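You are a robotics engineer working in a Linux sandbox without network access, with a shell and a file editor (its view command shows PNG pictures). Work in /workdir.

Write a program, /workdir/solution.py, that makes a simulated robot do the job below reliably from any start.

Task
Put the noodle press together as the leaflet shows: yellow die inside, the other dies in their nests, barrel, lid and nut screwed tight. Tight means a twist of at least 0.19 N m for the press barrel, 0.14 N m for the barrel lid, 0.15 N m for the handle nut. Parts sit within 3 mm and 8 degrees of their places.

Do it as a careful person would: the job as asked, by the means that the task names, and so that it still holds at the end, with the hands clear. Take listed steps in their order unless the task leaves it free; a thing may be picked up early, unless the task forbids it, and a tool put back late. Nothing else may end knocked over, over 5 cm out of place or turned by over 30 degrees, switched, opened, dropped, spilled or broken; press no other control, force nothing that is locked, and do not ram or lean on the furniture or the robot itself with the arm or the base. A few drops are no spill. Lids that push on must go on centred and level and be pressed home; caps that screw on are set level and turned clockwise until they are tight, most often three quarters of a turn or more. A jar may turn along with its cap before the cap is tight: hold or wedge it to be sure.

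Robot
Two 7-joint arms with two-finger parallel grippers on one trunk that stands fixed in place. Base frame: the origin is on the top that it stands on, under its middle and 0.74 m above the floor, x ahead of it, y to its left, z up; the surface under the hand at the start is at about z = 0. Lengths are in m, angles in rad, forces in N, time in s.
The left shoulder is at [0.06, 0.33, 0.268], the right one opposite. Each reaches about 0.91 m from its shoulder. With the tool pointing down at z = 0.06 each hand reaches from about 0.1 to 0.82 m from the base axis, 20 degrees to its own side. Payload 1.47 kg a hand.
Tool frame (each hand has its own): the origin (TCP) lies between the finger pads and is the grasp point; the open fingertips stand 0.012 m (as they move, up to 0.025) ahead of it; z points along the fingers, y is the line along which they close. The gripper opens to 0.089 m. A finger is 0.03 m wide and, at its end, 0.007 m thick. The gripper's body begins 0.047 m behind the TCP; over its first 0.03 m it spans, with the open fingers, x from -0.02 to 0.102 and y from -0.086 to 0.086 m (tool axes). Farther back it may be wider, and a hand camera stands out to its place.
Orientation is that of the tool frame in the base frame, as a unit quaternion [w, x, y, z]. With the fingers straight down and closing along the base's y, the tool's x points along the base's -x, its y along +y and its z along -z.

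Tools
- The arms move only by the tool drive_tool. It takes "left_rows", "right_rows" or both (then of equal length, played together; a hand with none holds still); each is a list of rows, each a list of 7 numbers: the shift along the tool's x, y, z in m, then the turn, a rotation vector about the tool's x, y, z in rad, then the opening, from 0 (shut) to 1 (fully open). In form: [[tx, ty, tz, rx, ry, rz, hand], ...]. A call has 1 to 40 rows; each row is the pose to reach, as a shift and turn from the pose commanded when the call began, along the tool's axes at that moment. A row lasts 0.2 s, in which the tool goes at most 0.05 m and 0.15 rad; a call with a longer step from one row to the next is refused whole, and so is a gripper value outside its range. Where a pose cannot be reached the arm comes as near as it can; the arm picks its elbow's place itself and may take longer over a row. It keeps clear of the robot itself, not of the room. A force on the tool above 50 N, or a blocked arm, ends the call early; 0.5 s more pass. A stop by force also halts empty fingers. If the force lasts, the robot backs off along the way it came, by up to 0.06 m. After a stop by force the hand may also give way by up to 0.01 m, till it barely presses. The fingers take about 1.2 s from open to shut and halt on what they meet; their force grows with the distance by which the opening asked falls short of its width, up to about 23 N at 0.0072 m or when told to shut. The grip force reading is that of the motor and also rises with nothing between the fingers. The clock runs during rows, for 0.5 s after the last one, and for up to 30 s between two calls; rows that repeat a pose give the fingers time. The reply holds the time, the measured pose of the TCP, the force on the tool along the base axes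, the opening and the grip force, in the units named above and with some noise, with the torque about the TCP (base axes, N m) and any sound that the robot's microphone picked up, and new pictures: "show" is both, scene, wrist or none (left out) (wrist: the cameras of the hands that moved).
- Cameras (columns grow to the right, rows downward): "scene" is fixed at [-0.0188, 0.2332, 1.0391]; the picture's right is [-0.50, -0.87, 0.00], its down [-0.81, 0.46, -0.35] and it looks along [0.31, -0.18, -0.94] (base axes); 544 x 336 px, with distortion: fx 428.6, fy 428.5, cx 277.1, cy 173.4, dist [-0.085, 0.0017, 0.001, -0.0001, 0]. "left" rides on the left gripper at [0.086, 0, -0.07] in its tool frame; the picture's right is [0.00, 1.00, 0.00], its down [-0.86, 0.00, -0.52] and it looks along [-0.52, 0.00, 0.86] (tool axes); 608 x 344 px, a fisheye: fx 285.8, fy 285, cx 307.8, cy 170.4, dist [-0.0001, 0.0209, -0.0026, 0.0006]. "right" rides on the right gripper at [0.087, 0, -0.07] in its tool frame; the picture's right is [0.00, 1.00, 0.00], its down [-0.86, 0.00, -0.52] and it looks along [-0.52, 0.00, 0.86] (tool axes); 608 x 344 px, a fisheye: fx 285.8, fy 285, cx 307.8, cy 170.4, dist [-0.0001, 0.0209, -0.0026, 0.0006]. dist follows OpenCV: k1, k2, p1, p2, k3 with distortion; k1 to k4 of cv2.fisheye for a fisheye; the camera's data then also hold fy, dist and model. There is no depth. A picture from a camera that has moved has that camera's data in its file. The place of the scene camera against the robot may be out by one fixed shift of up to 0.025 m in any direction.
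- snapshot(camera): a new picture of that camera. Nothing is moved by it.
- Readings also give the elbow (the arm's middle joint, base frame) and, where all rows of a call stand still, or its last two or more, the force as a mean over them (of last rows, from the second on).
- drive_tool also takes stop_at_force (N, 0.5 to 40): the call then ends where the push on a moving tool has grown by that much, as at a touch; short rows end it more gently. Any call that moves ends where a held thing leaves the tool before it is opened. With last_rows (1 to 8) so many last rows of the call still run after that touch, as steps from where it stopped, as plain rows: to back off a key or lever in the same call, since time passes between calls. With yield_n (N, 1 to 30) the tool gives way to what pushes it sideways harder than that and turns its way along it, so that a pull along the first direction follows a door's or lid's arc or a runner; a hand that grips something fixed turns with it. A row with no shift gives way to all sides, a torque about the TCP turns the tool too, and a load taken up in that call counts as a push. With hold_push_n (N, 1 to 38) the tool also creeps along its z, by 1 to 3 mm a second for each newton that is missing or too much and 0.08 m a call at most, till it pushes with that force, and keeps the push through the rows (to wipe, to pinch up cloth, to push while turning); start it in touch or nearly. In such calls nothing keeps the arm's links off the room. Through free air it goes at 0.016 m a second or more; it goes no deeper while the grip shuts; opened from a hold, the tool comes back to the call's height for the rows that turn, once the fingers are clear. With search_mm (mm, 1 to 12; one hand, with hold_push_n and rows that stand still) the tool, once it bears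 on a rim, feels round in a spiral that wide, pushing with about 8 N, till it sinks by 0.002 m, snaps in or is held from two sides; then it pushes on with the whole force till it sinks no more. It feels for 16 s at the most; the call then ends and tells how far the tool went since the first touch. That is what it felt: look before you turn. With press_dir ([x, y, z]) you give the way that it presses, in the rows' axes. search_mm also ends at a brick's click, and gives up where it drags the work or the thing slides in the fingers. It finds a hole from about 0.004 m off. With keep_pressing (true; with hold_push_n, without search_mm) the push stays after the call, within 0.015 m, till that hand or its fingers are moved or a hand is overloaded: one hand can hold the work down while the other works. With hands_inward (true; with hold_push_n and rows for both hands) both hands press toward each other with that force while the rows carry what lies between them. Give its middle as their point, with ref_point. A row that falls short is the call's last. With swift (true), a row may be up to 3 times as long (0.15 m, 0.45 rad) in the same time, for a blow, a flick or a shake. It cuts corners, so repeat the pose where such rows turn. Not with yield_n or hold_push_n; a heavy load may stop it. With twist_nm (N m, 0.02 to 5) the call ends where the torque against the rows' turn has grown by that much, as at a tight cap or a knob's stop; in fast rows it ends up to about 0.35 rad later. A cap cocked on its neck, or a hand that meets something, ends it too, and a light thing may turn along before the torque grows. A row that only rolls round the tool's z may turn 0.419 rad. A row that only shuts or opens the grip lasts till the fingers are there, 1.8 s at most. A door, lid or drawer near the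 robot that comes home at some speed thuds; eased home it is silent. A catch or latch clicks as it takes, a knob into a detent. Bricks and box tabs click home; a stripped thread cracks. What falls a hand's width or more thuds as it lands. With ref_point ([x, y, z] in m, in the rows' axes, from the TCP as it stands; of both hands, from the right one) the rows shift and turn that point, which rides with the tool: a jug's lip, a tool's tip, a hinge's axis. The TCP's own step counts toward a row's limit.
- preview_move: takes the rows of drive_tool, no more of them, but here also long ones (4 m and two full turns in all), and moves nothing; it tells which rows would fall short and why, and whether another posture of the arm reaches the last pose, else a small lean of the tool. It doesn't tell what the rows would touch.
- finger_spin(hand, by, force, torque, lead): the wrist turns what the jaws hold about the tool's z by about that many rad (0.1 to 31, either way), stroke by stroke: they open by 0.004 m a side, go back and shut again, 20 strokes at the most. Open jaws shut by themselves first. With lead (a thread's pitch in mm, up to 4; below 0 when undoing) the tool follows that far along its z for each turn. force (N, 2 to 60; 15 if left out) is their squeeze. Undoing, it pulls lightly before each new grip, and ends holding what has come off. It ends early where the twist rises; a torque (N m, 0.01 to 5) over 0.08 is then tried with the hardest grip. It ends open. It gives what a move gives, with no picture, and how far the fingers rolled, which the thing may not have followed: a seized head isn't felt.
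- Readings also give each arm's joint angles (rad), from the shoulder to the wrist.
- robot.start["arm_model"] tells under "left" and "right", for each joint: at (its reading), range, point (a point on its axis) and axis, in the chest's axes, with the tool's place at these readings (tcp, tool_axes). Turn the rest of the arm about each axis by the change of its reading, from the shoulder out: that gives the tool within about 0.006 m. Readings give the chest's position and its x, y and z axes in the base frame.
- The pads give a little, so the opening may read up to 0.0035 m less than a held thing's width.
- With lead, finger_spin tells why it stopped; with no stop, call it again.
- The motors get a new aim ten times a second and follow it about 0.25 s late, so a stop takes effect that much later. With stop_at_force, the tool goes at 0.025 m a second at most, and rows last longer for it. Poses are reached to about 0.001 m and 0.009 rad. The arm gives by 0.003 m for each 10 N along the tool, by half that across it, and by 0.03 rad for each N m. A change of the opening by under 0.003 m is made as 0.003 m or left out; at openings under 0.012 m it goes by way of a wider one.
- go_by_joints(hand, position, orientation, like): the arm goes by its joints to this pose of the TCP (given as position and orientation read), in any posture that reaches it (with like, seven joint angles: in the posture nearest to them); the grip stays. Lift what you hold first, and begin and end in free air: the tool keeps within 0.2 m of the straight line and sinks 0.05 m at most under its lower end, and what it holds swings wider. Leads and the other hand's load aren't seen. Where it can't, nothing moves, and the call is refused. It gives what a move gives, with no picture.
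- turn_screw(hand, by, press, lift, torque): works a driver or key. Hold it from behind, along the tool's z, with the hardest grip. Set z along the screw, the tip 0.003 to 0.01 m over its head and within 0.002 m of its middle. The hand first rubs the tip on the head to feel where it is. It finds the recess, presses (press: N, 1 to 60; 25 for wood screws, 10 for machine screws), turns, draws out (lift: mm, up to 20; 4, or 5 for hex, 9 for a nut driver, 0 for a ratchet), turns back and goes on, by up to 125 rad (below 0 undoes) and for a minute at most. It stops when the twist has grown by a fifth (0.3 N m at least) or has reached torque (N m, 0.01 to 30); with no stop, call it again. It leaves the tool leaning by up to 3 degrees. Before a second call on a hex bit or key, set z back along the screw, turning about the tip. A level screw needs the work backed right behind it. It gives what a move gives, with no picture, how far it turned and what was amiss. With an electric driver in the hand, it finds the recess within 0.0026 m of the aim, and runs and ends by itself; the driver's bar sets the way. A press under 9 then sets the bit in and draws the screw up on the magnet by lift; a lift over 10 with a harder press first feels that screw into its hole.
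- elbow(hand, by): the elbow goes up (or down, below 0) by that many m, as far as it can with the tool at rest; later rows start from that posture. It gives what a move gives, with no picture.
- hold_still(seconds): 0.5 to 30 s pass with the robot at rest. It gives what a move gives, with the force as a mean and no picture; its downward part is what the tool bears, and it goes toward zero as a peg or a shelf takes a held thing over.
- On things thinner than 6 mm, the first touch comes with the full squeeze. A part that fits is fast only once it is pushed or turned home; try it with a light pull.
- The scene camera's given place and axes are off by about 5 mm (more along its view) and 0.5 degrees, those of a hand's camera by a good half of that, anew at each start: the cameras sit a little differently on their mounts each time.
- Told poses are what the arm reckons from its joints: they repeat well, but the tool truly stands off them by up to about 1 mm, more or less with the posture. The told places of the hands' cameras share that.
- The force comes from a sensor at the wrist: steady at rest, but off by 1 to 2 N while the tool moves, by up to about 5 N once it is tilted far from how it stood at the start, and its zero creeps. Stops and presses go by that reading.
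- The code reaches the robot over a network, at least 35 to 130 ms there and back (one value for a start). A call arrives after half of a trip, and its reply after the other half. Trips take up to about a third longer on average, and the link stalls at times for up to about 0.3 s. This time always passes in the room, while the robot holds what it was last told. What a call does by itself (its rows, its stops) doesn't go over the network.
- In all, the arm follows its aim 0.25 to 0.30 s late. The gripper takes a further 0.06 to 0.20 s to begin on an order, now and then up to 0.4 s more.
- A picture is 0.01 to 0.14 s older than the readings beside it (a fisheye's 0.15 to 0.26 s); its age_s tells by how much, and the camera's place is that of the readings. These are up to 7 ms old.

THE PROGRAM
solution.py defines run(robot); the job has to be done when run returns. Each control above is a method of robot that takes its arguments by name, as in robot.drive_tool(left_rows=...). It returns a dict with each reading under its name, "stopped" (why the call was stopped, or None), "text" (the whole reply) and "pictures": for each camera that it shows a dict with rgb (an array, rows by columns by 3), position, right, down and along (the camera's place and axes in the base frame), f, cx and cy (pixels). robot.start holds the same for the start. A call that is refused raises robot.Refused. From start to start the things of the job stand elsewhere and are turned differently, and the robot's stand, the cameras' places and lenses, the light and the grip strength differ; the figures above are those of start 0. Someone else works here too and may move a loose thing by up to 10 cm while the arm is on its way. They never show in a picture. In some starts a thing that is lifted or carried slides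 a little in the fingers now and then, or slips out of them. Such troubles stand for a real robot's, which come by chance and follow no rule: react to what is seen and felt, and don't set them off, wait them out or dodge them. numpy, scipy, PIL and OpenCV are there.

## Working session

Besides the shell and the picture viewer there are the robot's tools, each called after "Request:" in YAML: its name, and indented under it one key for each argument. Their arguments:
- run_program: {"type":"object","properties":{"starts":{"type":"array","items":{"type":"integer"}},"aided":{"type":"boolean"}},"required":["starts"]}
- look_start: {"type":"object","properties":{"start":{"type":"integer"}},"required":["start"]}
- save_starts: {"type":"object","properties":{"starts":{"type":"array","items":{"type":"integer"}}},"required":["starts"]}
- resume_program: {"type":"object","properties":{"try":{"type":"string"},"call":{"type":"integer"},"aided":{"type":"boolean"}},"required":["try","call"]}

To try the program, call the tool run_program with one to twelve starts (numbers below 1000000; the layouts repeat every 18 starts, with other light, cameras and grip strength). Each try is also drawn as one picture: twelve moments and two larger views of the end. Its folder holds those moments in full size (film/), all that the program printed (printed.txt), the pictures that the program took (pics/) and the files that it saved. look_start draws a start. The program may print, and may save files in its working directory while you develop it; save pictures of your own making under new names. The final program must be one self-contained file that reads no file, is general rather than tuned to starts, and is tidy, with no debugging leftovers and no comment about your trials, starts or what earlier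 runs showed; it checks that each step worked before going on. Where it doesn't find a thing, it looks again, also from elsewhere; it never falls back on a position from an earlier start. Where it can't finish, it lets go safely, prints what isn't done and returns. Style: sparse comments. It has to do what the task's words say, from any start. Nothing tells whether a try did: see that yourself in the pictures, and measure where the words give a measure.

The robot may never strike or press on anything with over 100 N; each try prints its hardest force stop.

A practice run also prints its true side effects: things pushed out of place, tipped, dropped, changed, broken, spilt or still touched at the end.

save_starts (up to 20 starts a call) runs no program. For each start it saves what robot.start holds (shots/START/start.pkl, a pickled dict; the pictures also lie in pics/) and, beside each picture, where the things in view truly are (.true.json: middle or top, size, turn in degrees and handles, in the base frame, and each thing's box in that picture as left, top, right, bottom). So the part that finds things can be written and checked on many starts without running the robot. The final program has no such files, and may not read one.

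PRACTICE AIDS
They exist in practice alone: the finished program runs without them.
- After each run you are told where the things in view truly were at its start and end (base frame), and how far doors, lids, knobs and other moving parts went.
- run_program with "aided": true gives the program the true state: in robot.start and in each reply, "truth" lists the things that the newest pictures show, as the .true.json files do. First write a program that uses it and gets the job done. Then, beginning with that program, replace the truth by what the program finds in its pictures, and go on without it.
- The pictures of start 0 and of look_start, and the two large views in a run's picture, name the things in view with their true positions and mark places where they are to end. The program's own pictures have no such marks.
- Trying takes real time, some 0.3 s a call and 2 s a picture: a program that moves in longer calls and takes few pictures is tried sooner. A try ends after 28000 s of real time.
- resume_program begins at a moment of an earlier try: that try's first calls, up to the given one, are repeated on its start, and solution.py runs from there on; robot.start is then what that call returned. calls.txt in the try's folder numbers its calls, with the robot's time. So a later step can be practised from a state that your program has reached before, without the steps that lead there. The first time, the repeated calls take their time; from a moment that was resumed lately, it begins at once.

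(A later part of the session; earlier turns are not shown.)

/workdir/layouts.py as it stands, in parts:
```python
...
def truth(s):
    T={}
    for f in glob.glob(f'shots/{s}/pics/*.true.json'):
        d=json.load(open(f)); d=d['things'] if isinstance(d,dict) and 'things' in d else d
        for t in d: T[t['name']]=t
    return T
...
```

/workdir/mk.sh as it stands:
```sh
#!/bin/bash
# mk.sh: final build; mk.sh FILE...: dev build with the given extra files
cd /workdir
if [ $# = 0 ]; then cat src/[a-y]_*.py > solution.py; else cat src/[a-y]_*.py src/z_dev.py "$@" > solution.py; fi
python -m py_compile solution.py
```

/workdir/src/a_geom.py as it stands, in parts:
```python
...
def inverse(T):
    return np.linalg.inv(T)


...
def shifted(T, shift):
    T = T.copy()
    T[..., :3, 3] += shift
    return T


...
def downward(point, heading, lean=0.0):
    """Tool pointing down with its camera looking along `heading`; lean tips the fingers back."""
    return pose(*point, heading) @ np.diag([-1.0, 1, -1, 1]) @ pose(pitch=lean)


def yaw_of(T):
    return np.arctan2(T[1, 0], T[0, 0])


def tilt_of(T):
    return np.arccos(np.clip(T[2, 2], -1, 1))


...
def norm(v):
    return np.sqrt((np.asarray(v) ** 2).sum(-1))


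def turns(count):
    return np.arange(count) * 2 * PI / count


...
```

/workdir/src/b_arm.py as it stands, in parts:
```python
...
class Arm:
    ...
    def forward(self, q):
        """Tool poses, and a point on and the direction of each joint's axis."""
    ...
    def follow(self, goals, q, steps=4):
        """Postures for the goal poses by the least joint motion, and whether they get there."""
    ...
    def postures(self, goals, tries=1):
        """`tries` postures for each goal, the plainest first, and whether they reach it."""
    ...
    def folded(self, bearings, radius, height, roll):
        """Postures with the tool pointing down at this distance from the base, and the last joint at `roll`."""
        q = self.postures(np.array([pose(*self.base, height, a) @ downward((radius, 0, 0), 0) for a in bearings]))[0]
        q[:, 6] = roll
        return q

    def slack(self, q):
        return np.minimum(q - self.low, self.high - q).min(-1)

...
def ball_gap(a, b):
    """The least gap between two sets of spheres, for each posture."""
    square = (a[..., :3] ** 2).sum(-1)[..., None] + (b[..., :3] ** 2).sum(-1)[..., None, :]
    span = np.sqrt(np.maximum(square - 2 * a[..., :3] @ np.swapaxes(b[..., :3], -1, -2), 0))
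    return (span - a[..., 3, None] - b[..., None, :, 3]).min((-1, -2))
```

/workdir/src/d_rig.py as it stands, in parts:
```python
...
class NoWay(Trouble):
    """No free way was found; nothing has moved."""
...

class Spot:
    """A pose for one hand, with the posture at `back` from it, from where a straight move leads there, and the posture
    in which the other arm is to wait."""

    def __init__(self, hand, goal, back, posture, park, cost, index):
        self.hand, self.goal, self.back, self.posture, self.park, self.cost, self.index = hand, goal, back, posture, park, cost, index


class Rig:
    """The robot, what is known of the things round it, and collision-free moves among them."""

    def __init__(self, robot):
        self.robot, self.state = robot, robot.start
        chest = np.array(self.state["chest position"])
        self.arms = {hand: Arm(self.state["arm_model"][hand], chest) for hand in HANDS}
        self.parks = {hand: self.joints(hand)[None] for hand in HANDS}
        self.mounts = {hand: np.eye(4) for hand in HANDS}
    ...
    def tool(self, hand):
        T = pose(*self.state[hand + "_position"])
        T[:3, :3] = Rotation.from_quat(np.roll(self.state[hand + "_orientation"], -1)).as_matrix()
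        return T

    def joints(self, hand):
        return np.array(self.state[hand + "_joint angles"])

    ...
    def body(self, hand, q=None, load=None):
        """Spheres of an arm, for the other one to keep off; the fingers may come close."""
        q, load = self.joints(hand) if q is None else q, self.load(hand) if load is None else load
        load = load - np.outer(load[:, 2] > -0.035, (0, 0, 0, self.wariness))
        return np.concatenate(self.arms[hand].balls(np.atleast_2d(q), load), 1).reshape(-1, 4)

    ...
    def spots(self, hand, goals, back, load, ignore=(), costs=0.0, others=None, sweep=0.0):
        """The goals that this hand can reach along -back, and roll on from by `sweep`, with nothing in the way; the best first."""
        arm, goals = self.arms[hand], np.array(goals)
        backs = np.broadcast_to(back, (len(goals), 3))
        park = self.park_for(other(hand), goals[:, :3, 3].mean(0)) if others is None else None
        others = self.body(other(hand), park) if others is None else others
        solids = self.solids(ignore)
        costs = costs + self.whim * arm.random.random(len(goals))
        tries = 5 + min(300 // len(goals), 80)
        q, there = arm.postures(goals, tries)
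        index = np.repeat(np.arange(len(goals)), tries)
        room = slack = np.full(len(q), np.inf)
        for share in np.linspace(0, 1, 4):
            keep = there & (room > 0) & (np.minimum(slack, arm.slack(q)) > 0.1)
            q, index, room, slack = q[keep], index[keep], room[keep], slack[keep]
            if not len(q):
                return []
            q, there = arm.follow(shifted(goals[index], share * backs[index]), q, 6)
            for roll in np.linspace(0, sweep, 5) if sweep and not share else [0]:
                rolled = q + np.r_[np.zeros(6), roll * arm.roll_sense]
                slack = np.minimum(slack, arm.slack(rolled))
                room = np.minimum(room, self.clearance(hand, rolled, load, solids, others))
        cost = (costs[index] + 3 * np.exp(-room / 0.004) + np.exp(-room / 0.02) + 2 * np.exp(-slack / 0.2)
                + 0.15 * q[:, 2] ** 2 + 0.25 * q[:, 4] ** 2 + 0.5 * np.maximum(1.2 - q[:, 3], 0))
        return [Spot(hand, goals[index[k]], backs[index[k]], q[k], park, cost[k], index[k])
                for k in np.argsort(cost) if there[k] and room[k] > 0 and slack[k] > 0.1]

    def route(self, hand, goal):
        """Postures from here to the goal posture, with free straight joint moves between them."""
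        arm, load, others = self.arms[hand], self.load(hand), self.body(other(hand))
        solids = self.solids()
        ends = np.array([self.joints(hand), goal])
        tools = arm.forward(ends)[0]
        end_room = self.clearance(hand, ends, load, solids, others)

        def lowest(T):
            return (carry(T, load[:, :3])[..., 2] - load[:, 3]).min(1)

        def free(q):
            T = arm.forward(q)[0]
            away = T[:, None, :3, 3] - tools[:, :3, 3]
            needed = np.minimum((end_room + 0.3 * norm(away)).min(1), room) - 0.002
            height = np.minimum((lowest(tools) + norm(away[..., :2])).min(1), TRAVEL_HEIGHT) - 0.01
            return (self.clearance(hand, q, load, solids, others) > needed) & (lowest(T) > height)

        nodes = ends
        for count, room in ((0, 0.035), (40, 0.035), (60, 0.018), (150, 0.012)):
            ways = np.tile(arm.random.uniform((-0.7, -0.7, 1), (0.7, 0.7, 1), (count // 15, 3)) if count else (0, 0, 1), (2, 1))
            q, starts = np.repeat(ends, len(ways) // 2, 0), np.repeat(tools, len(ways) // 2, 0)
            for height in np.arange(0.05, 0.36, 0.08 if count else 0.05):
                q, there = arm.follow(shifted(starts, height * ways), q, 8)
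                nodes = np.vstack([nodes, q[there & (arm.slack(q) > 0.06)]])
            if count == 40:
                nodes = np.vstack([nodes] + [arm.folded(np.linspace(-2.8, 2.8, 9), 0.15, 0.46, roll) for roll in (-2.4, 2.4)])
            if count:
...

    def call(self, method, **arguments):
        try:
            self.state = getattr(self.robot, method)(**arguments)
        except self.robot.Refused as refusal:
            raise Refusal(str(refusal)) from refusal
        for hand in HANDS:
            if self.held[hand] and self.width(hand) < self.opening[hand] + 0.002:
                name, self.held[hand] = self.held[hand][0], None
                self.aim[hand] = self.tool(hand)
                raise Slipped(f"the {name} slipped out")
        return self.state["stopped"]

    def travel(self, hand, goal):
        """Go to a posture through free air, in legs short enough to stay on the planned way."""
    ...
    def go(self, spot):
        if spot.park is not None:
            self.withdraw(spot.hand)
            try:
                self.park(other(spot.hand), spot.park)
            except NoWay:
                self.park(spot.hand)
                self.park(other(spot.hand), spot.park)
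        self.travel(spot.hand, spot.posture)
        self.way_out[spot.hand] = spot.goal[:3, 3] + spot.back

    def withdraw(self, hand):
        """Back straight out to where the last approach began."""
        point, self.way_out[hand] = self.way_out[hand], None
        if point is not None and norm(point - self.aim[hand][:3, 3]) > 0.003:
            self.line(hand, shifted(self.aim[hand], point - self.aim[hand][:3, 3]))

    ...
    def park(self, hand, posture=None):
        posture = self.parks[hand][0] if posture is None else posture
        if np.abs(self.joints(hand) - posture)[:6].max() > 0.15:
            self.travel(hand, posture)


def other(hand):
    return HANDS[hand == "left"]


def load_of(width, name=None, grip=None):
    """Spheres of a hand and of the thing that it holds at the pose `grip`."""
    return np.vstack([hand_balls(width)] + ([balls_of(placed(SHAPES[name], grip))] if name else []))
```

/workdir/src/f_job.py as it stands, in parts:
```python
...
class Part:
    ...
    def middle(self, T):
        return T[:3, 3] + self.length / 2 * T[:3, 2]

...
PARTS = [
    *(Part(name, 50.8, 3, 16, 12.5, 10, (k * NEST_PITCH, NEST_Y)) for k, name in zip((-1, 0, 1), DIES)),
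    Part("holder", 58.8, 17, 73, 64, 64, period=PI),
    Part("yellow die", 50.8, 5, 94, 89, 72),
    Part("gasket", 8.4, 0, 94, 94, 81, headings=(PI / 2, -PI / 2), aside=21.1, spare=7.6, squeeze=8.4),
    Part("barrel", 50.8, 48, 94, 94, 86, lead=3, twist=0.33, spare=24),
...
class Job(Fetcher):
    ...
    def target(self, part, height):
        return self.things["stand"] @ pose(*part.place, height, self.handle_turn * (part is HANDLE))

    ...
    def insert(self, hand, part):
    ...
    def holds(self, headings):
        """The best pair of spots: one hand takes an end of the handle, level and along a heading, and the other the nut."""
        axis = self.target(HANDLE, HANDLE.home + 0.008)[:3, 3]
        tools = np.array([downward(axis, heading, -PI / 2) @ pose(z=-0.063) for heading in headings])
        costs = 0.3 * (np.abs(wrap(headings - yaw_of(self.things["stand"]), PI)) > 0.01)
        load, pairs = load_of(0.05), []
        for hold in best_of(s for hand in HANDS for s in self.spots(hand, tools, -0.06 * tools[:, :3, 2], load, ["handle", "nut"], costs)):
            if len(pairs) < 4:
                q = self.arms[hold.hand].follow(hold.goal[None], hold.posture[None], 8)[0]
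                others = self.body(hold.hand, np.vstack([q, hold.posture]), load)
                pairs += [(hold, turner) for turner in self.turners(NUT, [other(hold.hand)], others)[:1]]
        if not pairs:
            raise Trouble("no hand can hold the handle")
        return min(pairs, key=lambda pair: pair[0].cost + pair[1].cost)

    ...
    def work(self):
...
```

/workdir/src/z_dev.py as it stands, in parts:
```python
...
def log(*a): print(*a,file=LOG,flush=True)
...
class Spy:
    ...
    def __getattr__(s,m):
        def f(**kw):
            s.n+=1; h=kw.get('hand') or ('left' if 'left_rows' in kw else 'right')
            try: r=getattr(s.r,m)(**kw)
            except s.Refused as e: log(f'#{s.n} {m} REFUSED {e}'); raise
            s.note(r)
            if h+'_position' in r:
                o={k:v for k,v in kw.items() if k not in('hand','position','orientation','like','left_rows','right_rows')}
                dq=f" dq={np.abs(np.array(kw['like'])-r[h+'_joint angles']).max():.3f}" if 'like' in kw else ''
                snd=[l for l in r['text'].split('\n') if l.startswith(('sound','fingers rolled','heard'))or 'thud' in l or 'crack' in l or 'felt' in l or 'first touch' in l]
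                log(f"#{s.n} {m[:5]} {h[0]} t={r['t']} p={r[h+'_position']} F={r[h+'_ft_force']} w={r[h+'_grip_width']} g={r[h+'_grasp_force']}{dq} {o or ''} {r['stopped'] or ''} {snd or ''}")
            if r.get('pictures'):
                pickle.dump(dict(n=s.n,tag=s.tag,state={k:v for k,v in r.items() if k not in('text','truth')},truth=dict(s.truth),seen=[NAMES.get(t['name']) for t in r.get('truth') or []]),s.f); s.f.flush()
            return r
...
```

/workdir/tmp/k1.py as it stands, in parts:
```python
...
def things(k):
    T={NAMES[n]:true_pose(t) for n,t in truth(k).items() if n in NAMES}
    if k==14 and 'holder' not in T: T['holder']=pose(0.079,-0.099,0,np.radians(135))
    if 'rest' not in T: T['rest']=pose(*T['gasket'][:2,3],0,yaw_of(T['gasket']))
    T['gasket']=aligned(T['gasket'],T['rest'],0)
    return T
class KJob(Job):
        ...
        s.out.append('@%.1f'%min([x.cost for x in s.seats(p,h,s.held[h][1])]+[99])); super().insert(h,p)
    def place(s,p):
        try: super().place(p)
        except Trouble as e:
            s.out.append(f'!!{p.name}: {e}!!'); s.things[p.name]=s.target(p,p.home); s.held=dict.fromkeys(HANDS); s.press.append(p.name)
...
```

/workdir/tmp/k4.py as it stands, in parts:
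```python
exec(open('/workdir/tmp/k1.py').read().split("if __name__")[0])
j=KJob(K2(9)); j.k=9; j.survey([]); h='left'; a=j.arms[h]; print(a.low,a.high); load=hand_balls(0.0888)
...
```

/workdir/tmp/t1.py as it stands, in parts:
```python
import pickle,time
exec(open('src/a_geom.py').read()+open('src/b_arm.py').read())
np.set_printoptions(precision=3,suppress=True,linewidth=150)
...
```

```bash
cd /workdir; python - <<'E'
s=open('src/d_rig.py').read()
a=s.index('class Spot:'); b=s.index('class Rig:')
s=s[:a]+'''class Spot:
    """A pose for one hand. `way` has the postures there and at `back` from it, between which the hand goes straight;
    `park` is the posture in which the other arm is to wait."""

    def __init__(self, hand, goal, back, way, park, cost, index):
        self.hand, self.goal, self.back, self.way, self.park, self.cost, self.index = hand, goal, back, way, park, cost, index


'''+s[b:]
s=s.replace('''        room = slack = np.full(len(q), np.inf)
''','''        room, slack, first = np.full(len(q), np.inf), np.full(len(q), np.inf), q
''').replace('''            q, index, room, slack = q[keep], index[keep], room[keep], slack[keep]
''','''            q, first, index, room, slack = q[keep], first[keep], index[keep], room[keep], slack[keep]
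''').replace("backs[index[k]], q[k], park,","backs[index[k]], np.array([first[k], q[k]]), park,")
a=s.index('        nodes = ends\n'); b=s.index('    def call(')
s=s[:a]+'''        def joined(a, b):
            return free(np.linspace(a, b, int(np.abs((a - b) * (1, 1, 1, 1, 0.6, 0.6, 0.3)).max() / 0.03) + 2)).all()

        nodes = ends
        for count, room in ((0, 0.035), (40, 0.035), (60, 0.018), (150, 0.012)):
            nodes = np.vstack([nodes, arm.waypoints(ends, count)])
            path = shortest_path(nodes[free(nodes) | (np.arange(len(nodes)) < 2)], joined)
            if path:
                return path
        raise NoWay(f"no free way for the {hand} arm")

'''+s[b:]
s=s.replace('''        if spot.park is not None:
            self.withdraw(spot.hand)
            try:
                self.park(other(spot.hand), spot.park)
            except NoWay:
                self.park(spot.hand)
                self.park(other(spot.hand), spot.park)
        self.travel(spot.hand, spot.posture)
        self.way_out[spot.hand] = spot.goal[:3, 3] + spot.back
''','''        hand, idle = spot.hand, other(spot.hand)
        self.withdraw(hand)
        parked = np.abs(self.parks[idle] - self.joints(idle))[:, :6].max(1).min() < 0.15
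        if spot.park is not None and not (parked and ball_gap(self.body(hand, spot.way), self.body(idle)) > 0.09):
            try:
                self.park(idle, spot.park)
            except NoWay:
                self.park(hand)
                self.park(idle, spot.park)
        self.travel(hand, spot.way[1])
        self.way_out[hand] = spot.goal[:3, 3] + spot.back
''')
s=s.replace('''def load_of(''','''def shortest_path(stops, joined):
    """From the first of the postures to the second, over pairs that are `joined`; that is tried only when needed."""
    length = norm((stops[:, None] - stops) * (1, 1, 0.7, 0.7, 0.5, 0.5, 0.2)) + 0.1
    if len(stops) > 20:
        length = length ** 2
    tried = set()
    for _ in range(200):
        before = dijkstra(length, indices=0, return_predecessors=True)[1]
        if before[1] < 0:
            break
        path = [1]
        while path[0]:
            path.insert(0, before[path[0]])
        for a, b in set(zip(path, path[1:])) - tried:
            if not joined(stops[a], stops[b]):
                length[a, b] = length[b, a] = np.inf
                break
            tried.add((a, b))
        else:
            for k in range(len(path) - 2, 0, -1):
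                if joined(stops[path[k - 1]], stops[path[k + 1]]):
                    del path[k]
            return list(stops[path])
    return None


def load_of(''')
s=s.replace('''        tools = arm.forward(ends)[0]
        end_room''','''        tools = arm.forward(ends)[0]
        end_room''')
open('src/d_rig.py','w').write(s)
s=open('src/b_arm.py').read()
s=s.replace('''    def slack(self, q):''','''    def waypoints(self, ends, count):
        """Postures to pass between two ends: straight over them, or about `count` at random and some folded ones."""
        ways = self.random.uniform((-0.7, -0.7, 1), (0.7, 0.7, 1), (count // 15, 3)) if count else np.array([(0, 0, 1)])
        q, found = np.repeat(ends, len(ways), 0), []
        tools = self.forward(q)[0]
        for height in np.arange(0.05, 0.36, 0.08 if count else 0.05):
            q, there = self.follow(shifted(tools, height * np.tile(ways, (2, 1))), q, 8)
            found.append(q[there])
        if count:
            points = self.random.uniform((0.1, -0.35, 0.2), (0.5, 0.35, 0.5), (count, 3)) + (0, self.base[1], 0)
            q, there = self.postures(np.array([downward(p, 0) for p in points]), 3)
            q[:, 6] = self.random.uniform(-2.9, 2.9, len(q))
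            found += [q[there]] + [self.folded(turns(10) + self.random.random(), 0.15, 0.46, roll) for roll in (-2.4, 2.4)]
        q = np.vstack(found)
        return q[self.slack(q) > 0.06]

    def slack(self, q):''')
open('src/b_arm.py','w').write(s)
s=open('src/f_job.py').read()
s=s.replace('''                q = self.arms[hold.hand].follow(hold.goal[None], hold.posture[None], 8)[0]
                others = self.body(hold.hand, np.vstack([q, hold.posture]), load)
''','''                others = self.body(hold.hand, hold.way, load)
''')
open('src/f_job.py','w').write(s)
s=open('tmp/k1.py').read()
s=s.replace("    def place(s,p):","""    def route(s,h,g):
        t=time.process_time()
        try: return super().route(h,g)
        finally:
            if time.process_time()-t>3: s.out.append('[route %.0fs]'%(time.process_time()-t))
    def place(s,p):""")
open('tmp/k1.py','w').write(s)
E
export OMP_NUM_THREADS=1 OPENBLAS_NUM_THREADS=1; (python tmp/k1.py 2 4 0 3 > tmp/o0.txt 2>&1 &); timeout 560 python tmp/k1.py 14 9 10 > tmp/o1.txt 2>&1; sleep 30; cat tmp/o0.txt tmp/o1.txt
```

```text
2 37s n=305 green:l0.3 @0.6 orange:r0.4 @1.8 blue:l0.3 @0.6 holder:l0.2 @0.6 yellow:l1.0 @0.7 gasket:l0.4 @2.7 barrel:r0.5/52 >0.2[ 0.43 -0.18] barrel:l0.0 @0.1 plunger:r1.1/37 >0.0[ 0.43 -0.18] plunger:l0.0 @0.5 lid:l0.3 @0.4 buffer:r0.3 @0.8 hold l0.9+0.6 105 handle:r0.6 @1.2 nut:r0.3 @0.8 hold l0.9+0.8 -255 [route 3s]
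4 27s n=307 green:l0.3 @0.6 orange:l0.8 @1.0 blue:l0.3 @0.6 holder:r0.2 @0.7 yellow:r0.3 @1.0 gasket:r0.2 @2.9 barrel:r1.8/22 >0.8[ 0.43 -0.23] barrel:r0.1 @0.2 plunger:r0.3 @0.6 lid:l0.8/22 >0.2[ 0.43 -0.3 ] lid:r0.3 @0.5 buffer:r0.7 @0.5 hold r0.8+0.4 165 handle:r0.4 @1.0 nut:l0.4 @0.5 hold r0.8+0.5 165
0 40s n=343 green:r0.3 @0.6 orange:r0.3 @1.0 blue:r1.0/22 >0.2[0.37 0.24] blue:r0.3 @0.6 holder:l0.2 @0.4 yellow:r0.3 @0.7 gasket:l0.8 @2.7 barrel:l0.6/52 >0.4[ 0.28 -0.24] barrel:l0.1 @0.1 plunger:l0.0 @0.5 lid:l0.9/22 >0.2[ 0.28 -0.27] lid:l0.2 @0.4 buffer:r0.9/22 >0.3[0.37 0.24] buffer:r0.3 @0.4 hold l0.9+0.4 15 handle:l0.3 @0.8 nut:l0.3 @0.5 hold l0.9+0.5 15
3 38s n=335 green:r0.4 @0.6 orange:r0.9/22 >0.2[0.16 0.09] orange:r0.3 @1.0 blue:l0.3 @1.0 holder:l0.2 @0.6 yellow:r0.3 @0.7 gasket:l0.9/22 >0.3[0.46 0.34] gasket:l0.5 @2.7 barrel:r0.6/52 >0.2[ 0.31 -0.12] barrel:l0.0 @0.1 plunger:l1.4/50 >0.1[ 0.32 -0.12] plunger:l0.0 @0.5 lid:l0.3 @0.4 buffer:r0.6 @0.4 hold l0.9+0.4 45 handle:r0.3 @0.9 nut:l0.3 @0.5 hold l0.9+0.5 45
14 44s n=339 green:l0.7 @0.6 [route 5s] orange:l0.6 @1.0 blue:r0.9/22 >0.2[ 0.28 -0.  ] blue:l0.4 @0.6 holder:l0.3 @0.6 yellow:l0.5 @0.7 gasket:r0.2 @3.3 barrel:r1.2/22 >0.7[ 0.38 -0.  ] barrel:l0.1 @0.1 plunger:r0.0 @0.8 lid:r0.2 @0.7 buffer:r0.5 @0.7 hold r1.0+0.4 30 handle:r0.3 @1.0 nut:r1.1 @0.7 hold r1.0+0.5 30
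9 38s n=301 green:l0.3 @0.6 orange:l0.7/22 >0.2[ 0.28 -0.24] orange:l0.3 @1.0 blue:l0.3 @0.6 holder:r0.2 @0.4 yellow:r0.3 @0.7 gasket:r1.6 @2.7 barrel:r0.5/52 >0.3[ 0.58 -0.21] barrel:r0.0 @0.1 plunger:r0.2 @0.5 lid:r0.2 @0.4 buffer:r1.2 @0.4 hold r0.8+0.4 105 handle:r0.3 @0.8 nut:r0.4 @0.5 hold r0.8+0.5 105
10 34s n=305 green:r0.6 @0.6 orange:l0.5 @1.2 blue:l1.0/22 >0.2[0.37 0.45] blue:l0.5 @0.6 holder:l1.4/37 >0.3[0.37 0.48] holder:l0.3 @0.6 yellow:l0.3 @0.7 gasket:l0.4 @2.8 barrel:r0.8/22 >0.8[0.26 0.06] barrel:r0.1 @0.1 plunger:l0.0 @0.5 lid:l0.2 @0.4 buffer:r0.3 @0.6 hold l0.8+0.5 300 handle:l0.5 @0.7 nut:l0.3 @0.5 hold l0.8+0.6 300
```

```bash
cd /workdir; cat > dev/main.py <<'E'

LAST={}
_fit=fit
def fit(*a,**k):
    r=_fit(*a,**k); LAST['fit']=r; return r
def vec(A,B):
    v=np.r_[1000*(B[:3,3]-A[:3,3]),np.degrees(Rotation.from_matrix(B[:3,:3]@A[:3,:3].T).as_rotvec())]; return v.round(1).tolist()
_print=print
def print(*a): _print(*a); log('PRINT',*a)
class Dev(Job):
    def tr(s,n):
        t=s.robot.truth.get(n); return f"true={t['centre']} z={t['foot_top_z']} yaw={t['yaw']} tilt={t.get('tilt')}" if t else ''
    def err(s,n,T):
        t=s.robot.truth.get(n)
        if not t: return ''
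        p=[p for p in PARTS if p.name==n]; m=p[0].middle(T) if p else T[:3,3]
        return f"err={(1000*(m-t['centre']))[:2].round(1).tolist()} z={1000*T[2,3]:.1f}/{1000*t['foot_top_z'][0]:.0f} tilt={np.degrees(tilt_of(T)):.1f}/{t.get('tilt')} yaw={np.degrees(yaw_of(T)):.0f}/{t['yaw']:.0f}"
    def note(s,tag):
        s.robot.tag=tag
        pickle.dump(dict(n=s.robot.n,meta=tag,things=dict(s.things),held=dict(s.held),mounts={h:m.copy() for h,m in s.mounts.items()},press=list(s.press)),s.robot.g); s.robot.g.flush()
    def survey(s,names):
        s.robot.tag='survey'; super().survey(names); s.note('surveyed')
        for n,T in s.things.items(): log('FOUND',n,s.err(n,T))
    def place(s,p): log('=====',p.name,f'call {s.robot.n} cpu {time.process_time():.0f}'); s.note('place '+p.name); return super().place(p)
    def tighten(s,p): log('===== tighten',p.name,f'call {s.robot.n}'); s.note('tighten '+p.name); return super().tighten(p)
    def pick(s,p,spot,grip): log('PICK',p.name,spot.hand,f'{spot.cost:.1f} lean {np.degrees(np.arccos(np.clip(-spot.goal[2,2],-1,1))):.0f}'); return super().pick(p,spot,grip)
    def put_down(s,p,spot): log('PUT',p.name,f'{spot.cost:.1f}',spot.goal[:3,3]); return super().put_down(p,spot)
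    def sight(s,h,p):
        s.note('sight '+p.name)
        try: return super().sight(h,p)
        finally: log('SIGHT',p.name,s.err(p.name,s.things[p.name]) if p.name in s.things else '',f"s={LAST['fit'][1]:.2f}")
    def insert(s,h,p):
        s.robot.tag='insert '+p.name; return super().insert(h,p)
    def sight_grip(s,h,p,v):
        s.note('grip '+p.name); g=s.held[h][1]; r=super().sight_grip(h,p,v); log('GRIP',p.name,s.err(p.name,LAST['fit'][0]),f"s={LAST['fit'][1]:.2f}",'change',vec(g,inverse(s.tool(h))@LAST['fit'][0])); return r
    def sight_press(s,v,p,b):
        T=s.target(p,0); r=super().sight_press(v,p,b); log('PRESS',s.err('stand',s.things['stand']),f"s={LAST['fit'][1]:.2f}",'change',vec(T,s.target(p,0))[:2],'axis',s.target(p,0)[:2,3]); return r
    def check(s,h,p,z):
        s.robot.tag='check '+p.name; s.note('check '+p.name)
        try: return super().check(h,p,z)
        finally: log('CHECK',p.name,s.err(p.name,LAST['fit'][0]),f"s={LAST['fit'][1]:.2f}",'off',vec(s.target(p,z),LAST['fit'][0]),s.tr(p.name))
def run(robot):
    spy=Spy(robot); spy.g=open('meta.pkl','wb')
    try: Dev(spy).work()
    except Trouble as t: print('not done:',t); log(traceback.format_exc())
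    except Exception: print('CRASH',traceback.format_exc()[-600:]); log(traceback.format_exc())
E
python - <<'E'
s=open('/workdir/src/z_dev.py').read()
s=s.replace("""g={r[h+'_grasp_force']}{dq}""","""g={r[h+'_grasp_force']} q7={r[h+'_joint angles'][6]} Tz={r[h+'_torque'][2]}{dq}""").replace("{r['stopped'] or ''}","{(r['stopped'] or '').replace('the force on the tool changed by as much as was asked; the commanded pose','FORCE')[:150]}")
open('/workdir/src/z_dev.py','w').write(s)
E
./mk.sh dev/main.py
```

```text
(no output)
```

Request:
run_program:
  starts: [13]
  aided: true

```text
start 13: the program crashed; ended at 2 s after 1 calls; force stops 0; side effects: none; picture: runs/024_start13/film.png
truly, at the start (base frame, m): press stand middle [0.41, 0.03, 0.04], turned -71.0 degrees; thin noodle die middle [0.243, 0.147, 0.005], turned 163.0 degrees; flat noodle die middle [0.322, 0.266, 0.005], turned 147.0 degrees; thick noodle die middle [0.236, 0.349, 0.005], turned 43.0 degrees; wide noodle die middle [0.426, 0.21, 0.005], turned 107.0 degrees; die holder middle [0.257, 0.552, 0.015], turned 130.0 degrees; barrel gasket middle [0.448, 0.438, 0.017], turned -113.0 degrees; press plunger middle [0.559, -0.301, 0.066], turned 123.0 degrees; buffer ring middle [0.245, -0.046, 0.006], turned 55.0 degrees; press handle middle [0.437, -0.397, 0.008], turned -97.0 degrees; press barrel middle [0.464, -0.149, 0.028], turned 14.0 degrees; barrel lid middle [0.221, -0.142, 0.009], turned -41.0 degrees; handle nut middle [0.244, -0.234, 0.009], turned -81.0 degrees; leaflet middle [0.658, 0.039, 0.133], turned -91.0 degrees; wooden rest middle [0.448, 0.438, 0.007], turned -113.0 degrees
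truly, at the end (base frame, m): press stand middle [0.41, 0.03, 0.04], turned -71.0 degrees; thin noodle die middle [0.243, 0.147, 0.005], turned 163.0 degrees; flat noodle die middle [0.322, 0.266, 0.005], turned 147.0 degrees; thick noodle die middle [0.236, 0.349, 0.005], turned 43.0 degrees; wide noodle die middle [0.426, 0.21, 0.005], turned 107.0 degrees; die holder middle [0.257, 0.552, 0.015], turned 130.0 degrees; barrel gasket middle [0.448, 0.438, 0.017], turned -113.0 degrees; press plunger middle [0.559, -0.301, 0.066], turned 123.0 degrees; buffer ring middle [0.245, -0.046, 0.006], turned 55.0 degrees; press handle middle [0.437, -0.397, 0.008], turned -97.0 degrees; press barrel middle [0.464, -0.149, 0.028], turned 14.0 degrees; barrel lid middle [0.221, -0.142, 0.009], turned -41.0 degrees; handle nut middle [0.244, -0.234, 0.009], turned -81.0 degrees; leaflet middle [0.658, 0.039, 0.133], turned -91.0 degrees; wooden rest middle [0.448, 0.438, 0.007], turned -113.0 degrees
^^^^^^^^^^^^^^^^^^^^^^^^^^^^^^
  File "solution.py", line 1458, in survey
    s.robot.tag='survey'; super().survey(names); s.note('surveyed')
                          ~~~~~~~~~~~~~~^^^^^^^
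  File "solution.py", line 1011, in survey
    views = self.find_wall()
  File "solution.py", line 981, in find_wall
    self.jaws(hand, 0)
    ~~~~~~~~~^^^^^^^^^
  File "solution.py", line 843, in jaws
    self.drive(hand, np.zeros((1, 6)))
    ~~~~~~~~~~^^^^^^^^^^^^^^^^^^^^^^^^
  File "solution.py", line 825, in drive
    stopped = self.call("drive_tool", **{hand + "_rows": rows}, **options)
  File "solution.py", line 785, in call
    self.state = getattr(self.robot, method)(**arguments)
                 ~~~~~~~~~~~~~~~~~~~~~~~~~~~^^^^^^^^^^^^^
  File "solution.py", line 1432, in f
    log(f"#{s.n} {m[:5]} {h[0]} t={r['t']} p={r[h+'_position']} F={r[h+'_ft_force']} w={r[h+'_grip_width']} g={r[h+'_grasp_force']} q7={r[h+'_joint angles'][6]} Tz={r[h+'_torque'][2]}{dq} {o or ''} {(r['stopped'] or '').replace('the force on the tool changed by as much as was asked; the commanded pose','FORCE')[:150]} {snd or ''}")
    ~~~^^^^^^^^^^^^^^^^^^^^^^^^^^^^^^^^^^^^^^^^^^^^^^^^^^^^^^^^^^^^^^^^^^^^^^^^^^^^^^^^^^^^^^^^^^^^^^^^^^^^^^^^^^^^^^^^^^^^^^^^^^^^^^^^^^^^^^^^^^^^^^^^^^^^^^^^^^^^^^^^^^^^^^^^^^^^^^^^^^^^^^^^^^^^^^^^^^^^^^^^^^^^^^^^^^^^^^^^^^^^^^^^^^^^^^^^^^^^^^^^^^^^^^^^^^^^^^^^^^^^^^^^^^^^^^^^^^^^^^^^^^^^^^^^^^^^^^^^^^^^^^^^^^^^^^^^^^^^^^^^^^^^^^
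  File "solution.py", line 1408, in log
    def log(*a): print(*a,file=LOG,flush=True)
                 ~~~~~^^^^^^^^^^^^^^^^^^^^^^^^
TypeError: print() got an unexpected keyword argument 'file'

During handling of the above exception, another exception occurred:

Traceback (most recent call last):
  File "solution.py", line 1482, in run
    except Exception: print('CRASH',traceback.format_exc()[-600:]); log(traceback.format_exc())
                      ~~~~~^^^^^^^^^^^^^^^^^^^^^^^^^^^^^^^^^^^^^^^
  File "solution.py", line 1445, in print
    def print(*a): _print(*a); log('PRINT',*a)
                               ~~~^^^^^^^^^^^^
  File "solution.py", line 1408, in log
    def log(*a): print(*a,file=LOG,flush=True)
                 ~~~~~^^^^^^^^^^^^^^^^^^^^^^^^
TypeError: print() got an unexpected keyword argument 'file'
```

```bash
cd /workdir; sed -i "s/^def log(\*a): print(\*a,file=LOG,flush=True)/def log(*a): LOG.write(' '.join(map(str,a))+'\\\\n'); LOG.flush()/" src/z_dev.py; grep -n 'def log' src/z_dev.py; ./mk.sh dev/main.py
```

```text
5:def log(*a): LOG.write(' '.join(map(str,a))+'\n'); LOG.flush()
```

Request:
run_program:
  starts: [13]
  aided: true

```text
start 13: the program ran to its end; ended at 173 s after 78 calls; force stops 0; side effects: none; picture: runs/025_start13/film.png
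truly, at the start (base frame, m): press stand middle [0.41, 0.03, 0.04], turned -71.0 degrees; thin noodle die middle [0.243, 0.147, 0.005], turned 163.0 degrees; flat noodle die middle [0.322, 0.266, 0.005], turned 147.0 degrees; thick noodle die middle [0.236, 0.349, 0.005], turned 43.0 degrees; wide noodle die middle [0.426, 0.21, 0.005], turned 107.0 degrees; die holder middle [0.257, 0.552, 0.015], turned 130.0 degrees; barrel gasket middle [0.448, 0.438, 0.017], turned -113.0 degrees; press plunger middle [0.559, -0.301, 0.066], turned 123.0 degrees; buffer ring middle [0.245, -0.046, 0.006], turned 55.0 degrees; press handle middle [0.437, -0.397, 0.008], turned -97.0 degrees; press barrel middle [0.464, -0.149, 0.028], turned 14.0 degrees; barrel lid middle [0.221, -0.142, 0.009], turned -41.0 degrees; handle nut middle [0.244, -0.234, 0.009], turned -81.0 degrees; leaflet middle [0.658, 0.039, 0.133], turned -91.0 degrees; wooden rest middle [0.448, 0.438, 0.007], turned -113.0 degrees
truly, at the end (base frame, m): press stand middle [0.41, 0.03, 0.04], turned -71.0 degrees; thin noodle die middle [0.243, 0.147, 0.005], turned 163.0 degrees; flat noodle die middle [0.237, 0.235, 0.005], turned 142.0 degrees; thick noodle die middle [0.236, 0.349, 0.005], turned 43.0 degrees; wide noodle die middle [0.426, 0.21, 0.005], turned 107.0 degrees; die holder middle [0.257, 0.552, 0.015], turned 130.0 degrees; barrel gasket middle [0.448, 0.438, 0.017], turned -113.0 degrees; press plunger middle [0.559, -0.301, 0.066], turned 123.0 degrees; buffer ring middle [0.245, -0.046, 0.006], turned 55.0 degrees; press handle middle [0.437, -0.397, 0.008], turned -97.0 degrees; press barrel middle [0.464, -0.149, 0.028], turned 14.0 degrees; barrel lid middle [0.221, -0.142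, 0.009], turned -41.0 degrees; handle nut middle [0.244, -0.234, 0.009], turned -81.0 degrees; wooden rest middle [0.448, 0.438, 0.007], turned -113.0 degrees; leaflet middle [0.658, 0.039, 0.133], turned -91.0 degrees
not done: the green die is gone
```

```bash
cd /workdir && wc -l src/*.py dev/*.py && cat mk.sh && ls runs | tail -5 && ls runs/025_start13
```

```text
  163 src/a_geom.py
  147 src/b_arm.py
  192 src/c_vision.py
  138 src/c_wfind.py
  277 src/d_rig.py
  129 src/e_scene.py
  357 src/f_job.py
   33 src/z_dev.py
   46 dev/main.py
    7 dev/wall.py
 1489 total
#!/bin/bash
# mk.sh: final build; mk.sh FILE...: dev build with the given extra files
cd /workdir
if [ $# = 0 ]; then cat src/[a-y]_*.py > solution.py; else cat src/[a-y]_*.py src/z_dev.py "$@" > solution.py; fi
python -m py_compile solution.py
023_start4
023_start6
023_start9
024_start13
025_start13
calls.txt
film
film.png
log.txt
meta.pkl
pics
printed.txt
solution.py
views.pkl
```

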